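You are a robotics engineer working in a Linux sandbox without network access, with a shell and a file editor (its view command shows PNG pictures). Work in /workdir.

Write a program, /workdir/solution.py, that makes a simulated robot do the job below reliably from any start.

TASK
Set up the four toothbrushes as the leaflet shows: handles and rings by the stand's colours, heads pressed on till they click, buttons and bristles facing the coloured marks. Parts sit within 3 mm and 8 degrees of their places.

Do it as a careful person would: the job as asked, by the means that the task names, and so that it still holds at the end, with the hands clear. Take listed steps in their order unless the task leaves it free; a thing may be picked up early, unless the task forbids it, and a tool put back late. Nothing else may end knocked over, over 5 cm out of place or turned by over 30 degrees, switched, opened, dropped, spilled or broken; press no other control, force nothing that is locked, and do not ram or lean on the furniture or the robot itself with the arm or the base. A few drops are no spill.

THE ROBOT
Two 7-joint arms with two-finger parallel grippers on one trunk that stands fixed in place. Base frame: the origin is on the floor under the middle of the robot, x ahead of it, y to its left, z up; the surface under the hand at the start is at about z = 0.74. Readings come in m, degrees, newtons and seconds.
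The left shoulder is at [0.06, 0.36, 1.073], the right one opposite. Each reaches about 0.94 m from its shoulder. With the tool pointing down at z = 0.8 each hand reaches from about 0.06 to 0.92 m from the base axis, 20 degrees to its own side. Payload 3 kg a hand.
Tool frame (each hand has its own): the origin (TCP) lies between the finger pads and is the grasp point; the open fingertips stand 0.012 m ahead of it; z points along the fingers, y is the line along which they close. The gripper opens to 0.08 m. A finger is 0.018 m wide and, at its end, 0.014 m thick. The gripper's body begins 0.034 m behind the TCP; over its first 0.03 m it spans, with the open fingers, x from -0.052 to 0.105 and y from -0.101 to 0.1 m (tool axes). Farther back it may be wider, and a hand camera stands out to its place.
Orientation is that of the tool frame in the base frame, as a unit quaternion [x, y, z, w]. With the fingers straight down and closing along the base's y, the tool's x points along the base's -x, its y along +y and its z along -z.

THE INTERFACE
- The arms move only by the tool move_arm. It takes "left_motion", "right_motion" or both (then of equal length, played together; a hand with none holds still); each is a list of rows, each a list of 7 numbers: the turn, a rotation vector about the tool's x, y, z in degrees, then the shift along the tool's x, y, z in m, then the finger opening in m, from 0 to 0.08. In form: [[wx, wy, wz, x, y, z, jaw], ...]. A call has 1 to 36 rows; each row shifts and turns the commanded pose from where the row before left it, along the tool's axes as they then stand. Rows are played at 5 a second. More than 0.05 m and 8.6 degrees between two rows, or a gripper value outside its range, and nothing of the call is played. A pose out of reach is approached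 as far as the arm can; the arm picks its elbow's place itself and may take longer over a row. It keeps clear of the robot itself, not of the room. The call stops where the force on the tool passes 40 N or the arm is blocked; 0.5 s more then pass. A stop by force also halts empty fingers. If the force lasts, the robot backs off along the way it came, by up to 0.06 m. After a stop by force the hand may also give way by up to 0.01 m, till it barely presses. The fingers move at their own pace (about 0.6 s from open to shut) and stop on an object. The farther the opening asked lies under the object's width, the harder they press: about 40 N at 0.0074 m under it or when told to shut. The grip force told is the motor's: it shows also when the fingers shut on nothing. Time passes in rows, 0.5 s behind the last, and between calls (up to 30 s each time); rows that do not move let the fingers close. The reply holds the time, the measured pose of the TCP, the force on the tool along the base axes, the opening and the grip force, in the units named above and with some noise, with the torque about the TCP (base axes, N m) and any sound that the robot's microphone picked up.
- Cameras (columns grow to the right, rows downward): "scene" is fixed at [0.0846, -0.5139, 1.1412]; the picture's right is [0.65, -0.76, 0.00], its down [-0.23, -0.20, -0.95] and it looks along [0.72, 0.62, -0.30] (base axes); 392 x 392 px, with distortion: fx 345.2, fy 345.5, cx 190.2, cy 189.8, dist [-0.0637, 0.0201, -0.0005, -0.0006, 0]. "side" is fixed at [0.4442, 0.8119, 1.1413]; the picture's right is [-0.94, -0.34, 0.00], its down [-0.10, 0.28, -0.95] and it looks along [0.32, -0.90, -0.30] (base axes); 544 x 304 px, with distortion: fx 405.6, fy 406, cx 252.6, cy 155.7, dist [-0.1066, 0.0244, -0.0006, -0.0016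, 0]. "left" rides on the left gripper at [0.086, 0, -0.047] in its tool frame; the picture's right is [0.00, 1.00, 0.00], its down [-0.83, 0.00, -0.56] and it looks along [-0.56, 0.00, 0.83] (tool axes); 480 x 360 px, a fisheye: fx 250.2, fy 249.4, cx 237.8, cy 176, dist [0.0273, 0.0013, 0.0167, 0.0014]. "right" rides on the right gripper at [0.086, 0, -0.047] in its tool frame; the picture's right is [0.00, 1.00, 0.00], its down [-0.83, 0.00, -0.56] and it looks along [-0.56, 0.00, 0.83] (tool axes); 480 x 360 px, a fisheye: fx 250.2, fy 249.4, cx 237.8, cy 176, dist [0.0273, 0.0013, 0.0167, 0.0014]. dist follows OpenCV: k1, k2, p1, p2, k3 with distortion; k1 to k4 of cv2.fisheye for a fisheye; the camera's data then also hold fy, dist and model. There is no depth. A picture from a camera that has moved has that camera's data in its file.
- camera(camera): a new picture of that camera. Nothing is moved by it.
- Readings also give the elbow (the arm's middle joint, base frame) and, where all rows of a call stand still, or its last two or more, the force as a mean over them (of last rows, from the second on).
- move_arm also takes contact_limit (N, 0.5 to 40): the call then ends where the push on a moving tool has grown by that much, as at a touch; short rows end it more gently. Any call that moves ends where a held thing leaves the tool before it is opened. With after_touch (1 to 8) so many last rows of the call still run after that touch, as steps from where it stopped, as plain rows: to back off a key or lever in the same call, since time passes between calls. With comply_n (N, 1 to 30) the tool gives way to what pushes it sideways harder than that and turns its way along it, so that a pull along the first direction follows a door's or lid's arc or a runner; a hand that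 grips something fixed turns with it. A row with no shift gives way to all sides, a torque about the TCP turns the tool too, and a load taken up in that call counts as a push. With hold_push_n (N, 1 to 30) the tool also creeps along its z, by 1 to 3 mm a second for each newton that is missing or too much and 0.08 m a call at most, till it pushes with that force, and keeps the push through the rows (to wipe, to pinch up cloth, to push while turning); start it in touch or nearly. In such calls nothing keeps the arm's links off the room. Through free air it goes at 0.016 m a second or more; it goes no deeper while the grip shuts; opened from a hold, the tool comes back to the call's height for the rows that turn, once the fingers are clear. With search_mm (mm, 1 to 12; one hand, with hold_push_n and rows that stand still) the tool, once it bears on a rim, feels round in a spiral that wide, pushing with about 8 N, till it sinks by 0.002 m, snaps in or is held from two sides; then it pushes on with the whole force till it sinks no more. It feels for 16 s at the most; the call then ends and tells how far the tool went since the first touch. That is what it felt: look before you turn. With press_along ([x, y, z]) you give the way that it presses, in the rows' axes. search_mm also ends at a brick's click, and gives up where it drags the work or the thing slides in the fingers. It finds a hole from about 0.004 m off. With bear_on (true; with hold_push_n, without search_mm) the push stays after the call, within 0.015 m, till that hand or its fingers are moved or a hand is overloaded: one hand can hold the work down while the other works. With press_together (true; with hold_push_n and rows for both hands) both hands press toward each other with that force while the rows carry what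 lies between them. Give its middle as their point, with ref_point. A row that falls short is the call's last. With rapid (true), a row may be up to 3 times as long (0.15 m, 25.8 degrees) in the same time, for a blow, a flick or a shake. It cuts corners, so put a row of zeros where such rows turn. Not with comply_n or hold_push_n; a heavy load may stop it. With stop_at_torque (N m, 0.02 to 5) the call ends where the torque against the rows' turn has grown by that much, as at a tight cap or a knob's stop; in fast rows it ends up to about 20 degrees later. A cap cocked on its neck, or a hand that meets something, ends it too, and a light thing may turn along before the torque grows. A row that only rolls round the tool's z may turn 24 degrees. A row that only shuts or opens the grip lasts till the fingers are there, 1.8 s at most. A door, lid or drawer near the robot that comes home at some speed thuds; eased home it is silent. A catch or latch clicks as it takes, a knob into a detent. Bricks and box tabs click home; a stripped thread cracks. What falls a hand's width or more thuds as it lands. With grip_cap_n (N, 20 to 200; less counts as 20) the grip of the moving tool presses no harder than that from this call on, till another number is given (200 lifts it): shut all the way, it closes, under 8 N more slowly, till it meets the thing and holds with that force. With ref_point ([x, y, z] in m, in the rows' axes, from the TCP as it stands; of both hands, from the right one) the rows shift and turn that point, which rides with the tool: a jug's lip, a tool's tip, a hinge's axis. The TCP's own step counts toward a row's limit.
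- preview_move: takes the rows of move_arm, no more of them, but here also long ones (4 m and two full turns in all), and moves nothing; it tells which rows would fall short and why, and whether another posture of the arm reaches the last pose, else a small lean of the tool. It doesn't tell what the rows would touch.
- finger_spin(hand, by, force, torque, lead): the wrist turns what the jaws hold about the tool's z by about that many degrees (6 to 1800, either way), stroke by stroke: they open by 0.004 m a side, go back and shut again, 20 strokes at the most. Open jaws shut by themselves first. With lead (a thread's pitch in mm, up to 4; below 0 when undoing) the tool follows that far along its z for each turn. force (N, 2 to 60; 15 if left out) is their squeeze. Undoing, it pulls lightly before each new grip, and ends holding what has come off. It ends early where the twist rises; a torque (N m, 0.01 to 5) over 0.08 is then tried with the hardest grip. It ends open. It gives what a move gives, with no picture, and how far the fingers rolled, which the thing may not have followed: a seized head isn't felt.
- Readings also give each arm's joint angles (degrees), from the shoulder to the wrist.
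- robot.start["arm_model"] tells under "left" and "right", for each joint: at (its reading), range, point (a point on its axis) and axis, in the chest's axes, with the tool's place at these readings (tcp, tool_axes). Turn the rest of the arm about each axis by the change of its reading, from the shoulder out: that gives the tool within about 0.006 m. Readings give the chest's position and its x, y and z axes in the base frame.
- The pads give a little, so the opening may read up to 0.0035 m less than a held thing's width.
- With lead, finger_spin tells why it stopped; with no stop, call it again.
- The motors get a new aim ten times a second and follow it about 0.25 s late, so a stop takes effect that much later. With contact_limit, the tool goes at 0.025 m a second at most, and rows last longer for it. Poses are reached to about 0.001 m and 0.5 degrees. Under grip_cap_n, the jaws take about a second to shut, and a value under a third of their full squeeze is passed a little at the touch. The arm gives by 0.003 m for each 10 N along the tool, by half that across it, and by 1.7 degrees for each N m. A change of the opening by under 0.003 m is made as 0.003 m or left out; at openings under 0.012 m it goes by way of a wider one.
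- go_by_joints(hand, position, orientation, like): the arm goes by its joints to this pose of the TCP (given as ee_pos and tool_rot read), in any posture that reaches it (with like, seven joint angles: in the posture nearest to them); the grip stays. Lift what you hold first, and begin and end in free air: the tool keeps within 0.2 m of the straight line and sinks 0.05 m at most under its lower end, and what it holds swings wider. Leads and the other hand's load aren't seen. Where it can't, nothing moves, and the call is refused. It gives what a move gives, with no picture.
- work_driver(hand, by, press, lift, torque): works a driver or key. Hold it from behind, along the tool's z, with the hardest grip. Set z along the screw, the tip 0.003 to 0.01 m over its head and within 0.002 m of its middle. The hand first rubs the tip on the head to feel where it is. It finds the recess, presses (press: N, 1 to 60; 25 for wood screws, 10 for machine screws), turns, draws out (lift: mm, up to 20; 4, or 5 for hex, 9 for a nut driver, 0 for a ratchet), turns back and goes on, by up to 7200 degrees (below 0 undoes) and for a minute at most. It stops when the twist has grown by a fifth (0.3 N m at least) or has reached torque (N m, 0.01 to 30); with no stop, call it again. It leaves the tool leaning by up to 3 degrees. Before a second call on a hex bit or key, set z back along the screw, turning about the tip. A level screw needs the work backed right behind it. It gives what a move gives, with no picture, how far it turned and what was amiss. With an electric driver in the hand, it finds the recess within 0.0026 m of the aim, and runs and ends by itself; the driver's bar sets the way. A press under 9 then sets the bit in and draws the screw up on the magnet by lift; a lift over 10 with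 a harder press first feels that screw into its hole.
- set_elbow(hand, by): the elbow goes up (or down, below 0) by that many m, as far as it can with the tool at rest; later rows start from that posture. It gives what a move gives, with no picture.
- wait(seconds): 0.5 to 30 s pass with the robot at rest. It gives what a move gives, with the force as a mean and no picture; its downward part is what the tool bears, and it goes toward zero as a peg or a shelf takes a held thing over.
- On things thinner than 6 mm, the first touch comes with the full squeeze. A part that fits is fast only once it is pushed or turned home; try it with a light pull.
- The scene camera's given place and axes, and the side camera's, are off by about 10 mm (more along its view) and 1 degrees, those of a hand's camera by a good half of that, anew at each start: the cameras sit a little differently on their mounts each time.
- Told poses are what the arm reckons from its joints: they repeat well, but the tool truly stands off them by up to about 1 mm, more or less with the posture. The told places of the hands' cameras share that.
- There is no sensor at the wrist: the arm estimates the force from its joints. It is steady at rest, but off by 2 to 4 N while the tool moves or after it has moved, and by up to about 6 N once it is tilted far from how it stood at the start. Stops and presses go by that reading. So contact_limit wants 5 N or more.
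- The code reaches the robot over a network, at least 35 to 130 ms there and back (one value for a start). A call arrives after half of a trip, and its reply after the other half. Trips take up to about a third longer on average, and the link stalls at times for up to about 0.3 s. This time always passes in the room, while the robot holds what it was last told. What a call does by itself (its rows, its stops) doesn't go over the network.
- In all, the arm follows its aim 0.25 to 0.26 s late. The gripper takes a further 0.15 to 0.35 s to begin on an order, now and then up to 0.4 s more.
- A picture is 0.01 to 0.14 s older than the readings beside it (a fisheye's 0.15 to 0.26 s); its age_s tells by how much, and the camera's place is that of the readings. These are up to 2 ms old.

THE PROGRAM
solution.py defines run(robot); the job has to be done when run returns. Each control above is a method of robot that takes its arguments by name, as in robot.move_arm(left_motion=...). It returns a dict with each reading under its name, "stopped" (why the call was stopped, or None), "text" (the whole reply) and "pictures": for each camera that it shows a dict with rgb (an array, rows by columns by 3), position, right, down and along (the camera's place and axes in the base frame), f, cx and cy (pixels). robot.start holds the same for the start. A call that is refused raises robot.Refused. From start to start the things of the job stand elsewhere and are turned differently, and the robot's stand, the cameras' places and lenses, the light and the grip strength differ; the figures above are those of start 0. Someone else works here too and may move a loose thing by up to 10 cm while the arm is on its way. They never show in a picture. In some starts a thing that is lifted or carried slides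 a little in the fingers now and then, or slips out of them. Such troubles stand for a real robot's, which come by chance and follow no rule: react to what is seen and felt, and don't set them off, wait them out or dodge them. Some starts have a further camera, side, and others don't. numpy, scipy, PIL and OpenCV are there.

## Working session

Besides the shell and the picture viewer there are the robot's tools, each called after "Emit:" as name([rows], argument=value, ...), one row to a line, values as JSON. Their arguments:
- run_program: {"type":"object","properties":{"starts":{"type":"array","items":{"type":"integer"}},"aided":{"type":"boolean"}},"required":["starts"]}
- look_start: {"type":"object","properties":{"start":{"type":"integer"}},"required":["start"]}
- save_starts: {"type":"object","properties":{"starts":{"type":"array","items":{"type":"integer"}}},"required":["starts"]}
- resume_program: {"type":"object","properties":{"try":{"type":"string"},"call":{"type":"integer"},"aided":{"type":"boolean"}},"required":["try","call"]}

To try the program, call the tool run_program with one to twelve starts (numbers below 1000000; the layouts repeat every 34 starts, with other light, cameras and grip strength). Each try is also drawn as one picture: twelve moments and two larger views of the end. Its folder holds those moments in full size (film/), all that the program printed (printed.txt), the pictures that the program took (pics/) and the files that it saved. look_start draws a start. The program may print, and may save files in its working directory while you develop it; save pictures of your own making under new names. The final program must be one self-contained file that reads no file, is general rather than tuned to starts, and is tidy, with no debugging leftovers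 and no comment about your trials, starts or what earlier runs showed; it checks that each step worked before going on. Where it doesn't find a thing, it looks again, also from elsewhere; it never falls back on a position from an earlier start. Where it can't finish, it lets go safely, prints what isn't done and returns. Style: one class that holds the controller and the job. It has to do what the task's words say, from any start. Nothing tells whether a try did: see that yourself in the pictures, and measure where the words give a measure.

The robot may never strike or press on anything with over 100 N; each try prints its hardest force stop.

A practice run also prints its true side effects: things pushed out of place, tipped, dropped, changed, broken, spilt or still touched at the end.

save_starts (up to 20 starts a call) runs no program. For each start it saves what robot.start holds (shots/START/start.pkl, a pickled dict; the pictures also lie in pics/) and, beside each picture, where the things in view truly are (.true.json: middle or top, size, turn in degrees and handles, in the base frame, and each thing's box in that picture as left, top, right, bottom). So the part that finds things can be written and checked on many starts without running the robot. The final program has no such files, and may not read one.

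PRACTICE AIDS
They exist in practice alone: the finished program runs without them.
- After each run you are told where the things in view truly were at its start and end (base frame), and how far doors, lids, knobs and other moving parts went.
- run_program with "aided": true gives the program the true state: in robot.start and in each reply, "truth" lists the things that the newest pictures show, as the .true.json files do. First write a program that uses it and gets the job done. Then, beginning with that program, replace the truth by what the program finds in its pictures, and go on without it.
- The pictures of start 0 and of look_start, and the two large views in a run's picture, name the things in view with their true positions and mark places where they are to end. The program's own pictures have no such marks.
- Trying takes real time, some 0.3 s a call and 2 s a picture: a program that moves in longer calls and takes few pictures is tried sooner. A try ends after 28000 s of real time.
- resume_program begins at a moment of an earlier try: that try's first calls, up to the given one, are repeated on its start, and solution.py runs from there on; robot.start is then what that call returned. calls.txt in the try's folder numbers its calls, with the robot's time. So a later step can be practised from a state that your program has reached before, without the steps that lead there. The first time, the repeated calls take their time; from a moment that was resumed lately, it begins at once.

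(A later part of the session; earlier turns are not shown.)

```bash
cd /workdir; mkdir -p v; cat > mont.py <<'E'
import cv2,sys,numpy as np
def mont(files,cols,out,scale=1,labels=None):
    ims=[cv2.imread(f) if isinstance(f,str) else f for f in files]
    ims=[cv2.resize(i,None,fx=scale,fy=scale,interpolation=cv2.INTER_CUBIC) if scale!=1 else i.copy() for i in ims]
    h=max(i.shape[0] for i in ims);w=max(i.shape[1] for i in ims)
    rows=(len(ims)+cols-1)//cols
    M=np.zeros((rows*h,cols*w,3),np.uint8)
    for k,i in enumerate(ims):
        l=labels[k] if labels else (files[k][-28:] if isinstance(files[k],str) else '')
        cv2.putText(i,str(l),(3,14),cv2.FONT_HERSHEY_SIMPLEX,0.45,(0,255,255),1)
        M[k//cols*h:k//cols*h+i.shape[0],k%cols*w:k%cols*w+i.shape[1]]=i
    cv2.imwrite(out,M)
if __name__=='__main__':
    mont(sys.argv[4:],int(sys.argv[2]),sys.argv[1],float(sys.argv[3]))
E
python3 mont.py v/a.png 2 2 shots/0/pics/000_{scene,side,left,right}.png
python3 - <<'E'
import json,pickle,glob
for s in range(34):
    T={}
    for f in glob.glob(f'shots/{s}/pics/*.true.json'):
        for t in json.load(open(f))['things']:
            T[(t['name'],tuple(t['centre']))]=t
    st=pickle.load(open(f'shots/{s}/start.pkl','rb'))
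    print('---',s,len(T),list(st['pictures']),st['left_ee_pos'],st['right_ee_pos'],st['chest position'])
    print('   ',' | '.join(f"{k[0].replace('toothbrush','').replace('marker','')} {k[1][0]:.3f},{k[1][1]:.3f},{k[1][2]:.3f} y{t['yaw']:.0f}" for k,t in sorted(T.items())))
E
```

```text
--- 0 14 ['scene', 'right', 'left', 'side'] [0.4914, 0.2676, 0.9866] [0.631, -0.2095, 0.9985] [0.0001, 0.0001, 1.0731]
    blue  ring 0.695,-0.275,0.768 y-100 | blue  handle 0.681,0.164,0.828 y-33 | brush head 0.740,-0.335,0.790 y-70 | brush head 0.749,-0.285,0.790 y-100 | brush head 0.758,-0.236,0.790 y-85 | brush head 0.767,-0.186,0.790 y-120 | brush head board 0.727,-0.255,0.754 y-100 | green  ring 0.713,-0.177,0.768 y-100 | green  handle 0.697,0.306,0.828 y-131 | orange  ring 0.704,-0.226,0.768 y-100 | orange  handle 0.754,0.312,0.828 y-130 | pink  ring 0.686,-0.324,0.768 y-100 | pink  handle 0.753,0.385,0.828 y-74 |  charging stand 0.778,0.050,0.755 y-90
--- 1 14 ['scene', 'right', 'left', 'side'] [0.385, 0.6263, 1.045] [0.4814, -0.1839, 1.0256] [0.0, 0.0001, 1.073]
    blue  ring 0.629,-0.364,0.768 y-97 | blue  handle 0.793,0.245,0.828 y-66 | brush head 0.677,-0.421,0.790 y-67 | brush head 0.683,-0.370,0.790 y-97 | brush head 0.689,-0.321,0.790 y-82 | brush head 0.696,-0.271,0.790 y-117 | brush head board 0.660,-0.342,0.754 y-97 | green  ring 0.642,-0.264,0.768 y-97 | green  handle 0.910,0.197,0.828 y-139 | orange  ring 0.636,-0.314,0.768 y-97 | orange  handle 0.777,0.158,0.828 y-112 | pink  ring 0.623,-0.413,0.768 y-97 | pink  handle 0.676,0.294,0.828 y-65 |  charging stand 0.778,-0.050,0.755 y-90
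--- 2 14 ['scene', 'right', 'left', 'side'] [0.5935, 0.3533, 1.0526] [0.508, -0.1277, 1.0521] [0.0002, 0.0002, 1.0729]
    blue  ring 0.619,-0.157,0.768 y-70 | blue  handle 0.601,0.293,0.828 y-86 | brush head 0.635,-0.044,0.790 y-90 | brush head 0.653,-0.092,0.790 y-55 | brush head 0.670,-0.138,0.790 y-70 | brush head 0.688,-0.186,0.790 y-40 | brush head board 0.637,-0.124,0.754 y-70 | green  ring 0.585,-0.063,0.768 y-70 | green  handle 0.732,0.491,0.828 y-112 | orange  ring 0.602,-0.110,0.768 y-70 | orange  handle 0.666,0.267,0.828 y-127 | pink  ring 0.636,-0.204,0.768 y-70 | pink  handle 0.633,0.434,0.828 y-68 |  charging stand 0.778,0.100,0.755 y-90
--- 3 13 ['scene', 'right', 'left', 'side'] [0.5498, 0.1482, 1.0531] [0.343, -0.6698, 1.0039] [-0.0001, -0.0, 1.0732]
    blue  ring 0.747,-0.338,0.768 y-70 | blue  handle 0.594,0.117,0.828 y-93 | brush head 0.763,-0.225,0.790 y-90 | brush head 0.781,-0.272,0.790 y-55 | brush head 0.798,-0.319,0.790 y-70 | brush head 0.816,-0.367,0.790 y-40 | green  ring 0.712,-0.244,0.768 y-70 | green  handle 0.937,0.234,0.828 y-118 | orange  ring 0.730,-0.291,0.768 y-70 | orange  handle 0.830,0.155,0.828 y-91 | pink  ring 0.764,-0.385,0.768 y-70 | pink  handle 0.789,0.302,0.828 y-55 |  charging stand 0.778,-0.050,0.755 y-90
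--- 4 15 ['scene', 'right', 'left', 'side'] [0.5639, 0.2137, 1.0801] [0.6546, -0.1935, 1.0029] [-0.0002, -0.0001, 1.0729]
    blue  ring 0.644,-0.231,0.768 y-86 | blue  handle 0.716,0.182,0.828 y-82 | brush head 0.692,-0.127,0.790 y-106 | brush head 0.695,-0.178,0.790 y-71 | brush head 0.698,-0.227,0.790 y-86 | brush head 0.702,-0.278,0.790 y-56 | brush head board 0.671,-0.204,0.754 y-86 | green  ring 0.638,-0.131,0.768 y-86 | green  handle 0.936,0.300,0.828 y-98 | leaflet 1.032,-0.060,0.873 y-102 | orange  ring 0.641,-0.181,0.768 y-86 | orange  handle 0.777,0.194,0.828 y-73 | pink  ring 0.647,-0.281,0.768 y-86 | pink  handle 0.746,0.372,0.828 y-94 |  charging stand 0.828,0.000,0.755 y-90
--- 5 14 ['scene', 'right', 'left', 'side'] [0.6107, 0.2176, 1.026] [0.6476, -0.2376, 0.986] [0.0001, -0.0001, 1.0731]
    blue  ring 0.751,-0.303,0.768 y-57 | blue  handle 0.726,0.299,0.828 y-70 | brush head 0.742,-0.189,0.790 y-77 | brush head 0.770,-0.232,0.790 y-42 | brush head 0.797,-0.274,0.790 y-57 | brush head 0.825,-0.316,0.790 y-27 | brush head board 0.761,-0.267,0.754 y-57 | green  ring 0.697,-0.219,0.768 y-57 | green  handle 0.760,0.364,0.828 y-140 | orange  ring 0.724,-0.261,0.768 y-57 | orange  handle 0.737,0.228,0.828 y-70 | pink  ring 0.778,-0.345,0.768 y-57 | pink  handle 0.704,0.424,0.828 y-43 |  charging stand 0.778,0.050,0.755 y-90
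--- 6 14 ['scene', 'right', 'left', 'side'] [0.6236, 0.2849, 0.9904] [0.4893, -0.1684, 1.0622] [0.0001, 0.0, 1.073]
    blue  ring 0.737,-0.255,0.768 y-77 | blue  handle 0.774,0.297,0.828 y-45 | brush head 0.767,-0.145,0.790 y-97 | brush head 0.779,-0.194,0.790 y-62 | brush head 0.790,-0.242,0.790 y-77 | brush head 0.802,-0.292,0.790 y-47 | brush head board 0.759,-0.224,0.754 y-77 | green  ring 0.714,-0.158,0.768 y-77 | green  handle 0.980,0.417,0.828 y-115 | orange  ring 0.726,-0.206,0.768 y-77 | orange  handle 0.722,0.228,0.828 y-135 | pink  ring 0.749,-0.304,0.768 y-77 | pink  handle 0.785,0.387,0.828 y-48 |  charging stand 0.828,0.100,0.755 y-90
--- 7 14 ['scene', 'right', 'left', 'side'] [0.5807, 0.2308, 1.0858] [0.5056, -0.2406, 1.0537] [0.0, -0.0001, 1.073]
    blue  ring 0.608,-0.212,0.768 y-89 | blue  handle 0.743,0.177,0.828 y-30 | brush head 0.660,-0.111,0.790 y-109 | brush head 0.661,-0.162,0.790 y-74 | brush head 0.662,-0.211,0.790 y-89 | brush head 0.663,-0.262,0.790 y-59 | brush head board 0.635,-0.187,0.754 y-89 | green  ring 0.606,-0.112,0.768 y-89 | green  handle 0.864,0.374,0.828 y-134 | orange  ring 0.607,-0.162,0.768 y-89 | orange  handle 0.886,0.201,0.828 y-131 | pink  ring 0.609,-0.262,0.768 y-89 | pink  handle 0.602,0.217,0.828 y-83 |  charging stand 0.778,0.000,0.755 y-90
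--- 8 14 ['scene', 'right', 'left', 'side'] [0.5462, 0.302, 1.0249] [0.5317, -0.1921, 1.0207] [0.0002, 0.0, 1.0729]
    blue  ring 0.714,-0.179,0.768 y-116 | blue  handle 0.695,0.359,0.828 y-64 | brush head 0.741,-0.248,0.790 y-86 | brush head 0.763,-0.202,0.790 y-116 | brush head 0.784,-0.157,0.790 y-101 | brush head 0.806,-0.111,0.790 y-136 | brush head board 0.750,-0.168,0.754 y-116 | green  ring 0.757,-0.088,0.768 y-116 | green  handle 0.837,0.453,0.828 y-147 | orange  ring 0.735,-0.133,0.768 y-116 | orange  handle 0.952,0.287,0.828 y-132 | pink  ring 0.692,-0.224,0.768 y-116 | pink  handle 0.775,0.377,0.828 y-46 |  charging stand 0.828,0.150,0.755 y-90
--- 9 15 ['scene', 'right', 'left', 'side'] [0.6314, 0.2204, 0.9891] [0.5341, -0.2692, 0.9857] [0.0002, 0.0, 1.0731]
    blue  ring 0.689,-0.295,0.768 y-115 | blue  handle 0.705,0.220,0.828 y-40 | brush head 0.718,-0.364,0.790 y-85 | brush head 0.739,-0.318,0.790 y-115 | brush head 0.759,-0.273,0.790 y-100 | brush head 0.781,-0.227,0.790 y-135 | brush head board 0.725,-0.284,0.754 y-115 | green  ring 0.731,-0.205,0.768 y-115 | green  handle 0.736,0.329,0.828 y-108 | leaflet 0.964,0.053,0.873 y-97 | orange  ring 0.710,-0.250,0.768 y-115 | orange  handle 0.794,0.229,0.828 y-115 | pink  ring 0.669,-0.341,0.768 y-115 | pink  handle 0.611,0.304,0.828 y-80 |  charging stand 0.778,0.050,0.755 y-90
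--- 10 14 ['scene', 'right', 'left', 'side'] [0.5481, 0.333, 1.026] [0.5204, -0.0916, 1.0837] [0.0001, 0.0001, 1.0731]
    blue  ring 0.750,-0.204,0.768 y-61 | blue  handle 0.717,0.378,0.828 y-66 | brush head 0.748,-0.089,0.790 y-81 | brush head 0.773,-0.134,0.790 y-46 | brush head 0.797,-0.177,0.790 y-61 | brush head 0.822,-0.221,0.790 y-31 | brush head board 0.762,-0.168,0.754 y-61 | green  ring 0.701,-0.116,0.768 y-61 | green  handle 0.831,0.483,0.828 y-108 | orange  ring 0.726,-0.160,0.768 y-61 | orange  handle 0.913,0.285,0.828 y-85 | pink  ring 0.775,-0.247,0.768 y-61 | pink  handle 0.819,0.413,0.828 y-54 |  charging stand 0.778,0.100,0.755 y-90
--- 11 14 ['scene', 'right', 'left', 'side'] [0.5257, 0.3109, 1.0141] [0.6221, -0.2813, 1.0109] [0.0001, -0.0, 1.073]
    blue  ring 0.615,-0.249,0.768 y-110 | blue  handle 0.724,0.284,0.828 y-81 | brush head 0.649,-0.316,0.790 y-80 | brush head 0.666,-0.268,0.790 y-110 | brush head 0.683,-0.221,0.790 y-95 | brush head 0.701,-0.174,0.790 y-130 | brush head board 0.650,-0.235,0.754 y-110 | green  ring 0.649,-0.155,0.768 y-110 | green  handle 0.797,0.388,0.828 y-102 | orange  ring 0.632,-0.202,0.768 y-110 | orange  handle 0.755,0.221,0.828 y-121 | pink  ring 0.598,-0.296,0.768 y-110 | pink  handle 0.606,0.392,0.828 y-82 |  charging stand 0.778,0.050,0.755 y-90
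--- 12 12 ['scene', 'right', 'left', 'side'] [0.4614, 0.3516, 1.0438] [0.4102, -0.5915, 1.0572] [0.0, 0.0002, 1.0731]
    blue  ring 0.698,-0.146,0.768 y-88 | blue  handle 0.721,0.371,0.828 y-31 | brush head 0.749,-0.044,0.790 y-108 | brush head 0.751,-0.095,0.790 y-73 | brush head 0.752,-0.145,0.790 y-88 | brush head 0.754,-0.196,0.790 y-58 | green  ring 0.695,-0.046,0.768 y-88 | green  handle 0.960,0.486,0.828 y-96 | orange  ring 0.696,-0.096,0.768 y-88 | orange  handle 0.749,0.250,0.828 y-97 | pink  ring 0.699,-0.196,0.768 y-88 | pink  handle 0.808,0.461,0.828 y-90
--- 13 15 ['scene', 'right', 'left', 'side'] [0.5357, 0.2951, 1.0713] [0.6158, -0.136, 1.0285] [-0.0001, 0.0, 1.0732]
    blue  ring 0.622,-0.237,0.768 y-94 | blue  handle 0.776,0.282,0.828 y-57 | brush head 0.673,-0.292,0.790 y-64 | brush head 0.676,-0.241,0.790 y-94 | brush head 0.679,-0.192,0.790 y-79 | brush head 0.683,-0.141,0.790 y-114 | brush head board 0.651,-0.214,0.754 y-94 | green  ring 0.629,-0.138,0.768 y-94 | green  handle 0.898,0.463,0.828 y-163 | leaflet 0.990,0.018,0.873 y-99 | orange  ring 0.625,-0.188,0.768 y-94 | orange  handle 0.834,0.280,0.828 y-133 | pink  ring 0.618,-0.287,0.768 y-94 | pink  handle 0.701,0.468,0.828 y-88 |  charging stand 0.778,0.100,0.755 y-90
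--- 14 14 ['scene', 'right', 'left', 'side'] [0.484, 0.2857, 0.9948] [0.6142, -0.1835, 1.0633] [0.0001, 0.0001, 1.073]
    blue  ring 0.689,-0.266,0.768 y-78 | blue  handle 0.622,0.193,0.828 y-53 | brush head 0.721,-0.156,0.790 y-98 | brush head 0.731,-0.206,0.790 y-63 | brush head 0.742,-0.254,0.790 y-78 | brush head 0.753,-0.304,0.790 y-48 | brush head board 0.711,-0.235,0.754 y-78 | green  ring 0.668,-0.168,0.768 y-78 | green  handle 0.924,0.310,0.828 y-87 | orange  ring 0.678,-0.217,0.768 y-78 | orange  handle 0.824,0.317,0.828 y-71 | pink  ring 0.699,-0.314,0.768 y-78 | pink  handle 0.759,0.334,0.828 y-63 |  charging stand 0.828,0.050,0.755 y-90
--- 15 13 ['scene', 'right', 'left', 'side'] [0.5053, 0.2774, 1.0485] [0.5904, -0.2249, 1.0697] [0.0002, 0.0001, 1.073]
    blue  ring 0.747,-0.309,0.768 y-70 | blue  handle 0.673,0.185,0.828 y-34 | brush head 0.764,-0.196,0.790 y-90 | brush head 0.781,-0.244,0.790 y-55 | brush head 0.798,-0.291,0.790 y-70 | brush head 0.816,-0.338,0.790 y-40 | brush head board 0.765,-0.276,0.754 y-70 | green  ring 0.713,-0.215,0.768 y-70 | green  handle 0.801,0.397,0.828 y-150 | orange  ring 0.730,-0.262,0.768 y-70 | orange  handle 0.915,0.260,0.828 y-110 | pink  ring 0.765,-0.356,0.768 y-70 | pink  handle 0.736,0.425,0.828 y-118
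--- 16 14 ['scene', 'right', 'left', 'side'] [0.6032, 0.2561, 1.0183] [0.6516, -0.2493, 1.0542] [0.0, 0.0, 1.0732]
    blue  ring 0.718,-0.296,0.768 y-109 | blue  handle 0.643,0.286,0.828 y-93 | brush head 0.753,-0.362,0.790 y-79 | brush head 0.770,-0.314,0.790 y-109 | brush head 0.786,-0.267,0.790 y-94 | brush head 0.803,-0.219,0.790 y-129 | brush head board 0.753,-0.282,0.754 y-109 | green  ring 0.752,-0.202,0.768 y-109 | green  handle 0.894,0.330,0.828 y-161 | orange  ring 0.735,-0.249,0.768 y-109 | orange  handle 0.652,0.211,0.828 y-133 | pink  ring 0.702,-0.343,0.768 y-109 | pink  handle 0.732,0.411,0.828 y-47 |  charging stand 0.778,0.050,0.755 y-90
--- 17 13 ['scene', 'right', 'left', 'side'] [0.504, 0.2101, 1.0516] [0.5003, -0.3305, 1.0527] [-0.0002, 0.0, 1.073]
    blue  ring 0.759,-0.353,0.768 y-72 | blue  handle 0.601,0.064,0.828 y-68 | brush head 0.779,-0.240,0.790 y-92 | brush head 0.795,-0.289,0.790 y-57 | brush head 0.810,-0.336,0.790 y-72 | brush head 0.827,-0.384,0.790 y-42 | brush head board 0.778,-0.320,0.754 y-72 | green  ring 0.727,-0.258,0.768 y-72 | green  handle 0.891,0.258,0.828 y-105 | orange  ring 0.743,-0.305,0.768 y-72 | orange  handle 0.713,0.219,0.828 y-110 | pink  ring 0.775,-0.400,0.768 y-72 | pink  handle 0.610,0.270,0.828 y-49
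--- 18 15 ['scene', 'right', 'left', 'side'] [0.5758, 0.232, 1.0333] [0.6463, -0.1768, 1.0078] [-0.0001, 0.0, 1.0728]
    blue  ring 0.695,-0.250,0.768 y-79 | blue  handle 0.717,0.282,0.828 y-56 | brush head 0.728,-0.141,0.790 y-99 | brush head 0.738,-0.191,0.790 y-64 | brush head 0.748,-0.240,0.790 y-79 | brush head 0.758,-0.289,0.790 y-49 | brush head board 0.717,-0.220,0.754 y-79 | green  ring 0.675,-0.152,0.768 y-79 | green  handle 0.837,0.350,0.828 y-120 | leaflet 0.977,-0.030,0.873 y-98 | orange  ring 0.685,-0.201,0.768 y-79 | orange  handle 0.689,0.175,0.828 y-137 | pink  ring 0.705,-0.299,0.768 y-79 | pink  handle 0.734,0.392,0.828 y-74 |  charging stand 0.778,0.050,0.755 y-90
--- 19 14 ['scene', 'right', 'left', 'side'] [0.5129, 0.2809, 0.9866] [0.5895, -0.23, 1.036] [0.0002, -0.0, 1.073]
    blue  ring 0.680,-0.326,0.768 y-63 | blue  handle 0.637,0.277,0.828 y-45 | brush head 0.683,-0.212,0.790 y-83 | brush head 0.706,-0.257,0.790 y-48 | brush head 0.728,-0.302,0.790 y-63 | brush head 0.751,-0.347,0.790 y-33 | brush head board 0.694,-0.291,0.754 y-63 | green  ring 0.635,-0.236,0.768 y-63 | green  handle 0.869,0.272,0.828 y-147 | orange  ring 0.657,-0.281,0.768 y-63 | orange  handle 0.669,0.200,0.828 y-122 | pink  ring 0.702,-0.371,0.768 y-63 | pink  handle 0.705,0.280,0.828 y-62 |  charging stand 0.778,0.050,0.755 y-90
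--- 20 14 ['scene', 'right', 'left', 'side'] [0.53, 0.3213, 1.0121] [0.5408, -0.1668, 1.0861] [-0.0001, 0.0002, 1.073]
    blue  ring 0.702,-0.255,0.768 y-91 | blue  handle 0.683,0.241,0.828 y-78 | brush head 0.756,-0.307,0.790 y-61 | brush head 0.756,-0.256,0.790 y-91 | brush head 0.757,-0.207,0.790 y-76 | brush head 0.758,-0.156,0.790 y-111 | brush head board 0.731,-0.231,0.754 y-91 | green  ring 0.704,-0.155,0.768 y-91 | green  handle 0.820,0.343,0.828 y-96 | orange  ring 0.703,-0.205,0.768 y-91 | orange  handle 0.724,0.295,0.828 y-96 | pink  ring 0.701,-0.305,0.768 y-91 | pink  handle 0.717,0.352,0.828 y-107 |  charging stand 0.778,0.050,0.755 y-90
--- 21 14 ['scene', 'right', 'left', 'side'] [0.5726, 0.305, 1.0693] [0.5379, -0.1552, 0.9872] [0.0001, -0.0001, 1.073]
    blue  ring 0.682,-0.251,0.768 y-102 | blue  handle 0.659,0.291,0.828 y-26 | brush head 0.725,-0.312,0.790 y-72 | brush head 0.735,-0.262,0.790 y-102 | brush head 0.745,-0.214,0.790 y-87 | brush head 0.755,-0.164,0.790 y-122 | brush head board 0.714,-0.233,0.754 y-102 | green  ring 0.702,-0.153,0.768 y-102 | green  handle 0.932,0.411,0.828 y-120 | orange  ring 0.692,-0.202,0.768 y-102 | orange  handle 0.771,0.346,0.828 y-79 | pink  ring 0.672,-0.300,0.768 y-102 | pink  handle 0.843,0.464,0.828 y-101 |  charging stand 0.828,0.100,0.755 y-90
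--- 22 13 ['scene', 'right', 'left', 'side'] [0.5987, 0.2267, 1.0712] [0.5385, -0.2303, 1.0538] [0.0001, -0.0001, 1.073]
    blue  ring 0.723,-0.288,0.768 y-113 | blue  handle 0.800,0.300,0.828 y-89 | brush head 0.753,-0.356,0.790 y-83 | brush head 0.773,-0.309,0.790 y-113 | brush head 0.792,-0.263,0.790 y-98 | brush head 0.812,-0.216,0.790 y-133 | brush head board 0.758,-0.276,0.754 y-113 | green  ring 0.762,-0.196,0.768 y-113 | green  handle 0.961,0.233,0.828 y-116 | orange  ring 0.742,-0.242,0.768 y-113 | orange  handle 0.755,0.220,0.828 y-124 | pink  ring 0.703,-0.334,0.768 y-113 | pink  handle 0.674,0.344,0.828 y-73
--- 23 14 ['scene', 'right', 'left', 'side'] [0.569, 0.2181, 1.0451] [0.54, -0.2367, 1.0816] [-0.0002, -0.0002, 1.073]
    blue  ring 0.682,-0.225,0.768 y-90 | blue  handle 0.670,0.149,0.828 y-31 | brush head 0.736,-0.224,0.790 y-90 | brush head 0.736,-0.175,0.790 y-75 | brush head 0.736,-0.124,0.790 y-110 | brush head 0.737,-0.275,0.790 y-60 | brush head board 0.710,-0.199,0.754 y-90 | green  ring 0.681,-0.125,0.768 y-90 | green  handle 0.790,0.364,0.828 y-137 | orange  ring 0.682,-0.175,0.768 y-90 | orange  handle 0.752,0.223,0.828 y-135 | pink  ring 0.682,-0.275,0.768 y-90 | pink  handle 0.721,0.331,0.828 y-116 |  charging stand 0.828,0.050,0.755 y-90
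--- 24 14 ['scene', 'right', 'left', 'side'] [0.5419, 0.3294, 1.0229] [0.5874, -0.1158, 1.0389] [0.0001, 0.0001, 1.0731]
    blue  ring 0.707,-0.120,0.768 y-103 | blue  handle 0.668,0.373,0.828 y-51 | brush head 0.749,-0.182,0.790 y-73 | brush head 0.760,-0.132,0.790 y-103 | brush head 0.771,-0.084,0.790 y-88 | brush head 0.782,-0.034,0.790 y-123 | brush head board 0.740,-0.102,0.754 y-103 | green  ring 0.729,-0.023,0.768 y-103 | green  handle 0.864,0.518,0.828 y-160 | orange  ring 0.718,-0.072,0.768 y-103 | orange  handle 0.914,0.384,0.828 y-95 | pink  ring 0.696,-0.169,0.768 y-103 | pink  handle 0.700,0.516,0.828 y-102 |  charging stand 0.828,0.150,0.755 y-90
--- 25 15 ['scene', 'right', 'left', 'side'] [0.6541, 0.2359, 1.0254] [0.6066, -0.2387, 1.0047] [-0.0001, 0.0, 1.0729]
    blue  ring 0.650,-0.312,0.768 y-63 | blue  handle 0.699,0.152,0.828 y-59 | brush head 0.653,-0.198,0.790 y-83 | brush head 0.676,-0.244,0.790 y-48 | brush head 0.698,-0.288,0.790 y-63 | brush head 0.721,-0.333,0.790 y-33 | brush head board 0.663,-0.277,0.754 y-63 | green  ring 0.605,-0.223,0.768 y-63 | green  handle 0.891,0.365,0.828 y-115 | leaflet 0.946,0.102,0.873 y-85 | orange  ring 0.627,-0.268,0.768 y-63 | orange  handle 0.703,0.255,0.828 y-79 | pink  ring 0.672,-0.357,0.768 y-63 | pink  handle 0.647,0.262,0.828 y-102 |  charging stand 0.778,0.050,0.755 y-90
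--- 26 14 ['scene', 'right', 'left', 'side'] [0.4441, 0.2587, 1.0945] [0.586, -0.2054, 1.05] [0.0, 0.0, 1.0731]
    blue  ring 0.660,-0.297,0.768 y-77 | blue  handle 0.742,0.226,0.828 y-71 | brush head 0.691,-0.187,0.790 y-97 | brush head 0.702,-0.237,0.790 y-62 | brush head 0.713,-0.286,0.790 y-77 | brush head 0.724,-0.335,0.790 y-47 | brush head board 0.682,-0.267,0.754 y-77 | green  ring 0.638,-0.200,0.768 y-77 | green  handle 0.695,0.300,0.828 y-144 | orange  ring 0.649,-0.249,0.768 y-77 | orange  handle 0.814,0.294,0.828 y-77 | pink  ring 0.670,-0.346,0.768 y-77 | pink  handle 0.689,0.417,0.828 y-58 |  charging stand 0.778,0.050,0.755 y-90
--- 27 14 ['scene', 'right', 'left', 'side'] [0.5746, 0.2307, 1.0856] [0.6054, -0.2792, 0.9881] [0.0, -0.0001, 1.0729]
    blue  ring 0.661,-0.242,0.768 y-96 | blue  handle 0.784,0.209,0.828 y-98 | brush head 0.710,-0.299,0.790 y-66 | brush head 0.715,-0.248,0.790 y-96 | brush head 0.720,-0.199,0.790 y-81 | brush head 0.726,-0.148,0.790 y-116 | brush head board 0.692,-0.220,0.754 y-96 | green  ring 0.672,-0.143,0.768 y-96 | green  handle 0.863,0.343,0.828 y-162 | orange  ring 0.666,-0.193,0.768 y-96 | orange  handle 0.790,0.266,0.828 y-115 | pink  ring 0.656,-0.292,0.768 y-96 | pink  handle 0.710,0.232,0.828 y-56 |  charging stand 0.828,0.000,0.755 y-90
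--- 28 14 ['scene', 'right', 'left', 'side'] [0.6383, 0.2765, 1.031] [0.6203, -0.2626, 1.0142] [-0.0001, 0.0, 1.0729]
    blue  ring 0.620,-0.259,0.768 y-126 | blue  handle 0.722,0.168,0.828 y-89 | brush head 0.634,-0.332,0.790 y-96 | brush head 0.664,-0.291,0.790 y-126 | brush head 0.693,-0.251,0.790 y-111 | brush head 0.723,-0.210,0.790 y-146 | brush head board 0.657,-0.255,0.754 y-126 | green  ring 0.679,-0.178,0.768 y-126 | green  handle 0.880,0.299,0.828 y-159 | orange  ring 0.649,-0.219,0.768 y-126 | orange  handle 0.811,0.177,0.828 y-85 | pink  ring 0.590,-0.299,0.768 y-126 | pink  handle 0.701,0.283,0.828 y-88 |  charging stand 0.778,0.000,0.755 y-90
--- 29 13 ['scene', 'right', 'left', 'side'] [0.6231, 0.2026, 0.9964] [0.347, -0.6664, 1.0067] [0.0, 0.0, 1.0729]
    blue  ring 0.763,-0.340,0.768 y-114 | blue  handle 0.662,0.214,0.828 y-87 | brush head 0.792,-0.409,0.790 y-84 | brush head 0.813,-0.363,0.790 y-114 | brush head 0.833,-0.317,0.790 y-99 | brush head 0.854,-0.271,0.790 y-134 | green  ring 0.804,-0.249,0.768 y-114 | green  handle 0.920,0.265,0.828 y-127 | orange  ring 0.784,-0.295,0.768 y-114 | orange  handle 0.816,0.138,0.828 y-127 | pink  ring 0.743,-0.386,0.768 y-114 | pink  handle 0.719,0.188,0.828 y-113 |  charging stand 0.778,-0.050,0.755 y-90
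--- 30 13 ['scene', 'right', 'left', 'side'] [0.5565, 0.2043, 1.0818] [0.4594, -0.7252, 0.994] [0.0001, -0.0, 1.073]
    blue  ring 0.699,-0.246,0.768 y-122 | blue  handle 0.624,0.157,0.828 y-95 | brush head 0.719,-0.318,0.790 y-92 | brush head 0.745,-0.274,0.790 y-122 | brush head 0.771,-0.232,0.790 y-107 | brush head 0.798,-0.188,0.790 y-142 | green  ring 0.751,-0.160,0.768 y-122 | green  handle 0.690,0.289,0.828 y-163 | orange  ring 0.725,-0.203,0.768 y-122 | orange  handle 0.875,0.223,0.828 y-94 | pink  ring 0.673,-0.288,0.768 y-122 | pink  handle 0.579,0.300,0.828 y-101 |  charging stand 0.778,0.050,0.755 y-90
--- 31 14 ['scene', 'right', 'left', 'side'] [0.6418, 0.2455, 1.0098] [0.626, -0.2576, 1.0596] [-0.0002, -0.0001, 1.073]
    blue  ring 0.673,-0.304,0.768 y-74 | blue  handle 0.745,0.150,0.828 y-99 | brush head 0.699,-0.193,0.790 y-94 | brush head 0.712,-0.242,0.790 y-59 | brush head 0.726,-0.289,0.790 y-74 | brush head 0.740,-0.338,0.790 y-44 | brush head board 0.694,-0.273,0.754 y-74 | green  ring 0.646,-0.208,0.768 y-74 | green  handle 0.747,0.385,0.828 y-103 | orange  ring 0.660,-0.256,0.768 y-74 | orange  handle 0.753,0.235,0.828 y-128 | pink  ring 0.687,-0.352,0.768 y-74 | pink  handle 0.811,0.350,0.828 y-107 |  charging stand 0.828,0.000,0.755 y-90
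--- 32 14 ['scene', 'right', 'left', 'side'] [0.4677, 0.2203, 1.0667] [0.6186, -0.2136, 1.0555] [0.0002, -0.0, 1.073]
    blue  ring 0.614,-0.352,0.768 y-82 | blue  handle 0.627,0.240,0.828 y-73 | brush head 0.653,-0.244,0.790 y-102 | brush head 0.661,-0.295,0.790 y-67 | brush head 0.668,-0.344,0.790 y-82 | brush head 0.675,-0.394,0.790 y-52 | brush head board 0.638,-0.323,0.754 y-82 | green  ring 0.600,-0.253,0.768 y-82 | green  handle 0.864,0.356,0.828 y-144 | orange  ring 0.607,-0.302,0.768 y-82 | orange  handle 0.768,0.270,0.828 y-92 | pink  ring 0.621,-0.401,0.768 y-82 | pink  handle 0.588,0.302,0.828 y-51 |  charging stand 0.778,0.000,0.755 y-90
--- 33 14 ['scene', 'right', 'left', 'side'] [0.3232, 0.6867, 1.0033] [0.6014, -0.1267, 0.9904] [0.0002, -0.0001, 1.073]
    blue  ring 0.707,-0.149,0.768 y-103 | blue  handle 0.768,0.334,0.828 y-95 | brush head 0.749,-0.210,0.790 y-73 | brush head 0.760,-0.161,0.790 y-103 | brush head 0.771,-0.112,0.790 y-88 | brush head 0.782,-0.063,0.790 y-123 | brush head board 0.740,-0.131,0.754 y-103 | green  ring 0.729,-0.051,0.768 y-103 | green  handle 0.930,0.425,0.828 y-93 | orange  ring 0.718,-0.100,0.768 y-103 | orange  handle 0.835,0.299,0.828 y-120 | pink  ring 0.696,-0.198,0.768 y-103 | pink  handle 0.761,0.421,0.828 y-100 |  charging stand 0.878,0.100,0.755 y-90
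```

View /workdir/v/a.png

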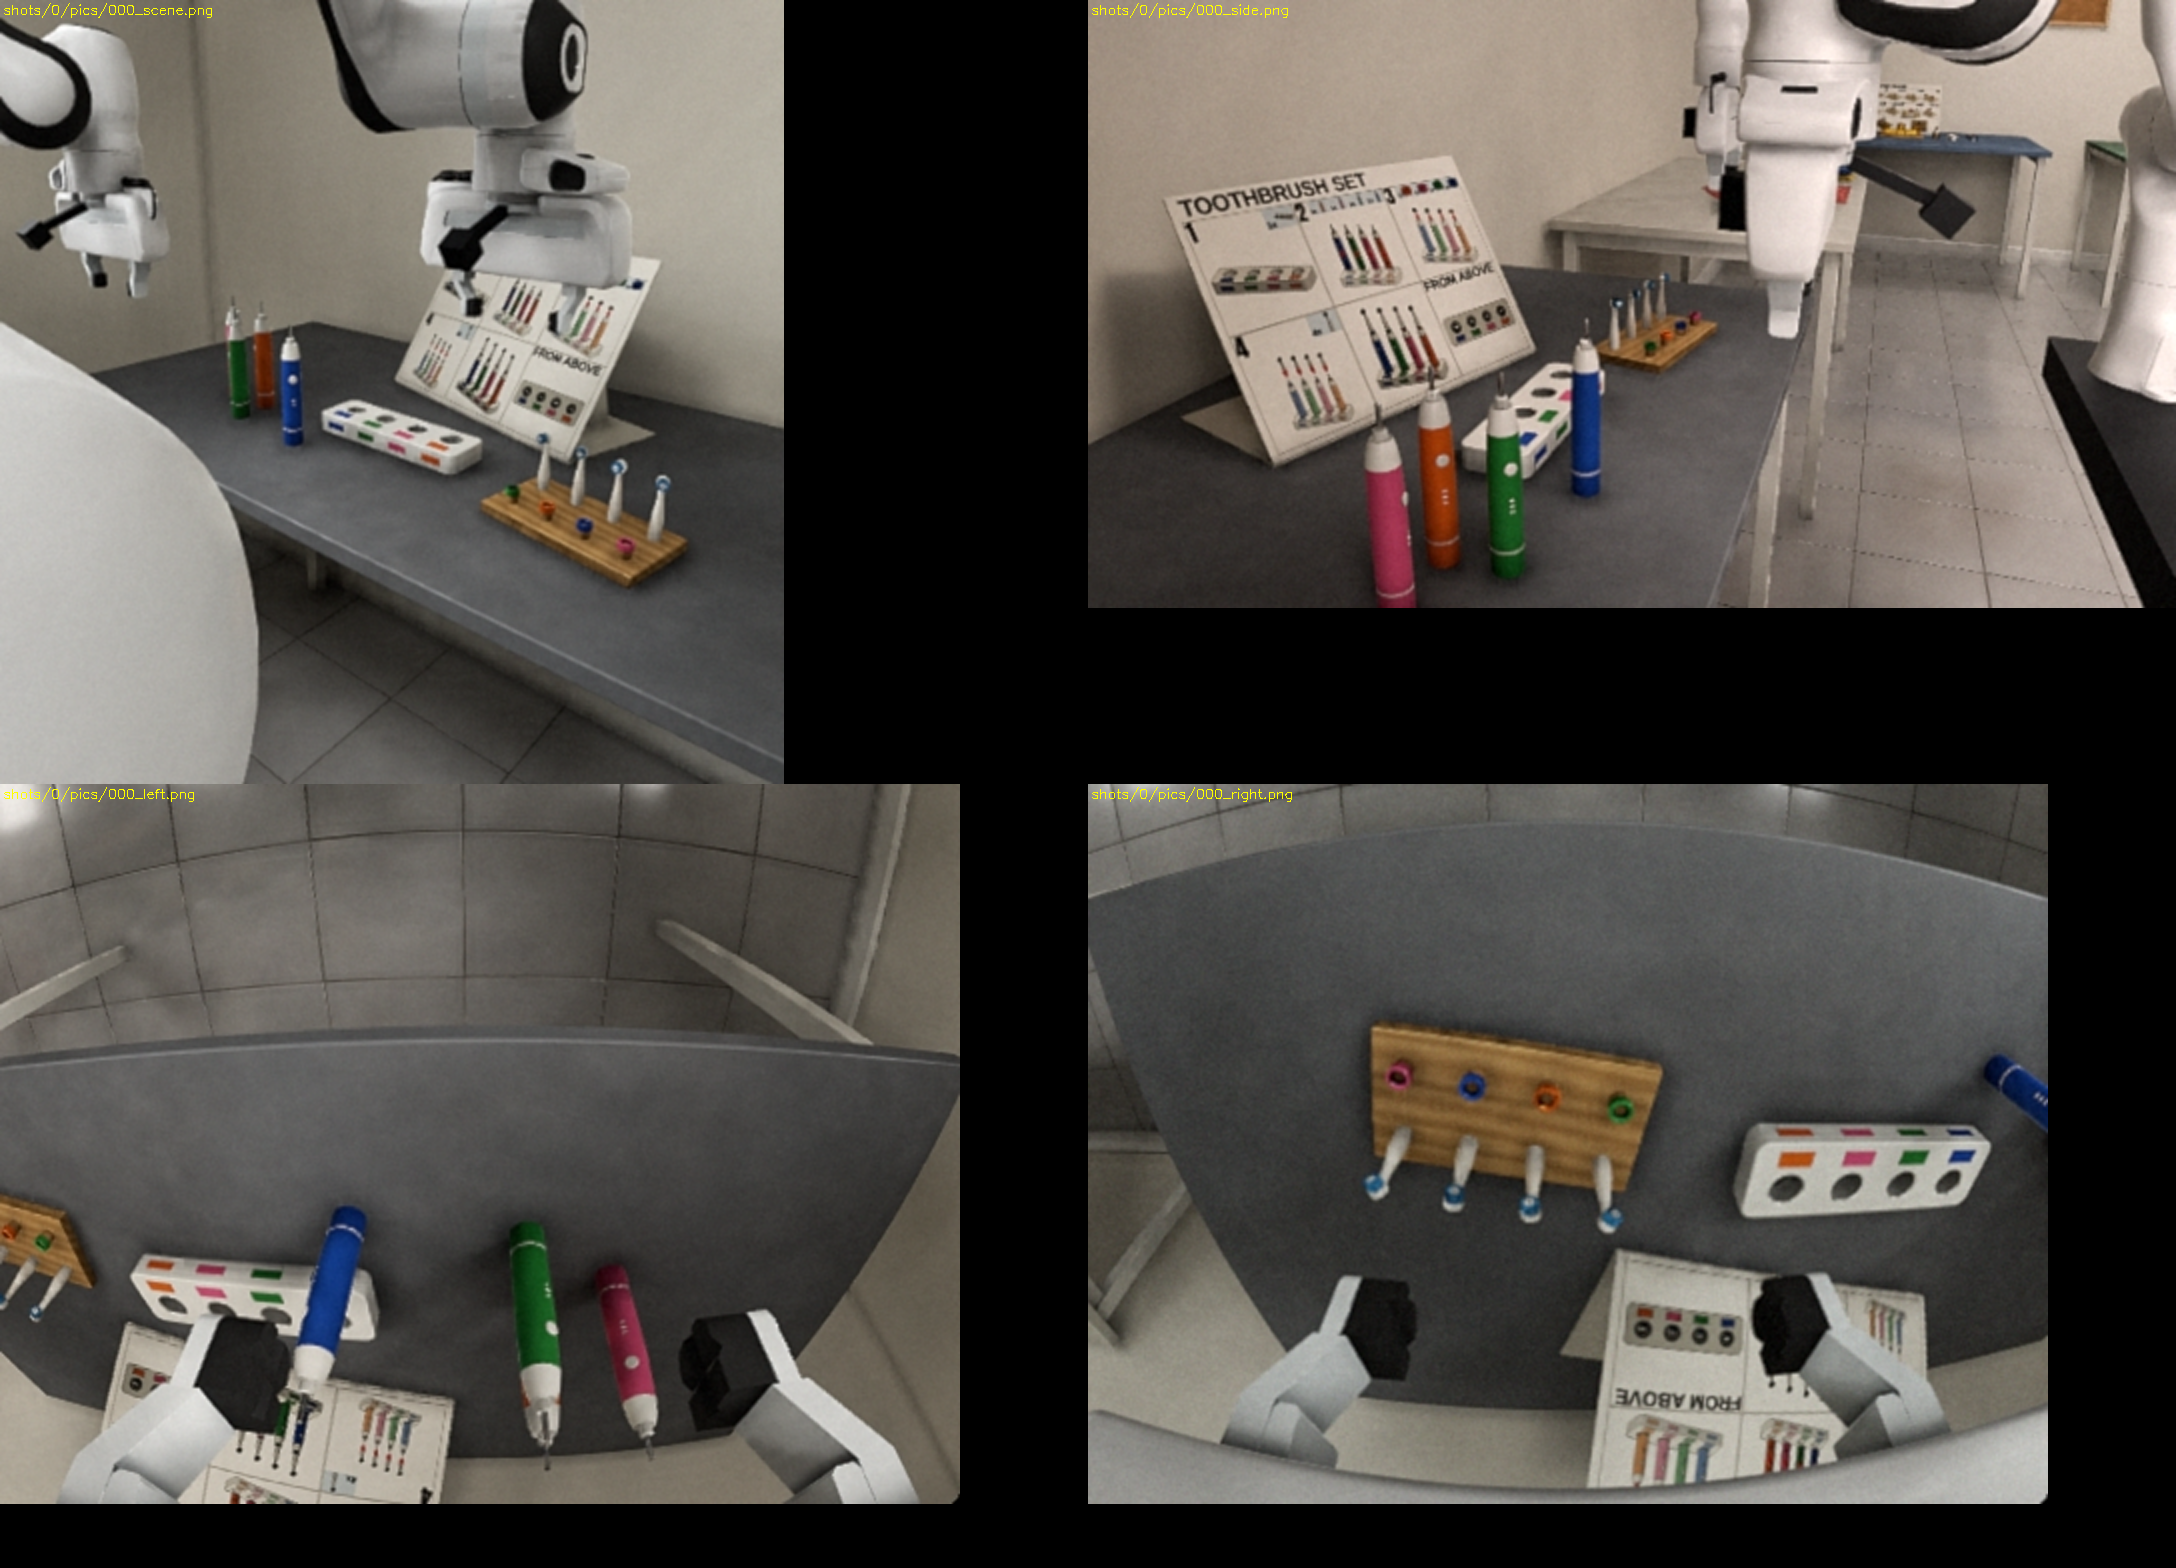

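```bash
cd /workdir; python3 - <<'E'
import cv2
from mont import mont
ims=[cv2.imread(f'shots/{s}/pics/000_scene.png')[90:330] for s in range(0,20)]
mont(ims,4,'v/a.png',1.25,labels=list(range(20)))
ims=[cv2.imread(f'shots/{s}/pics/000_right.png') for s in range(0,12)]
mont(ims,4,'v/b.png',1,labels=list(range(20)))
E
```

```text
(no output)
```

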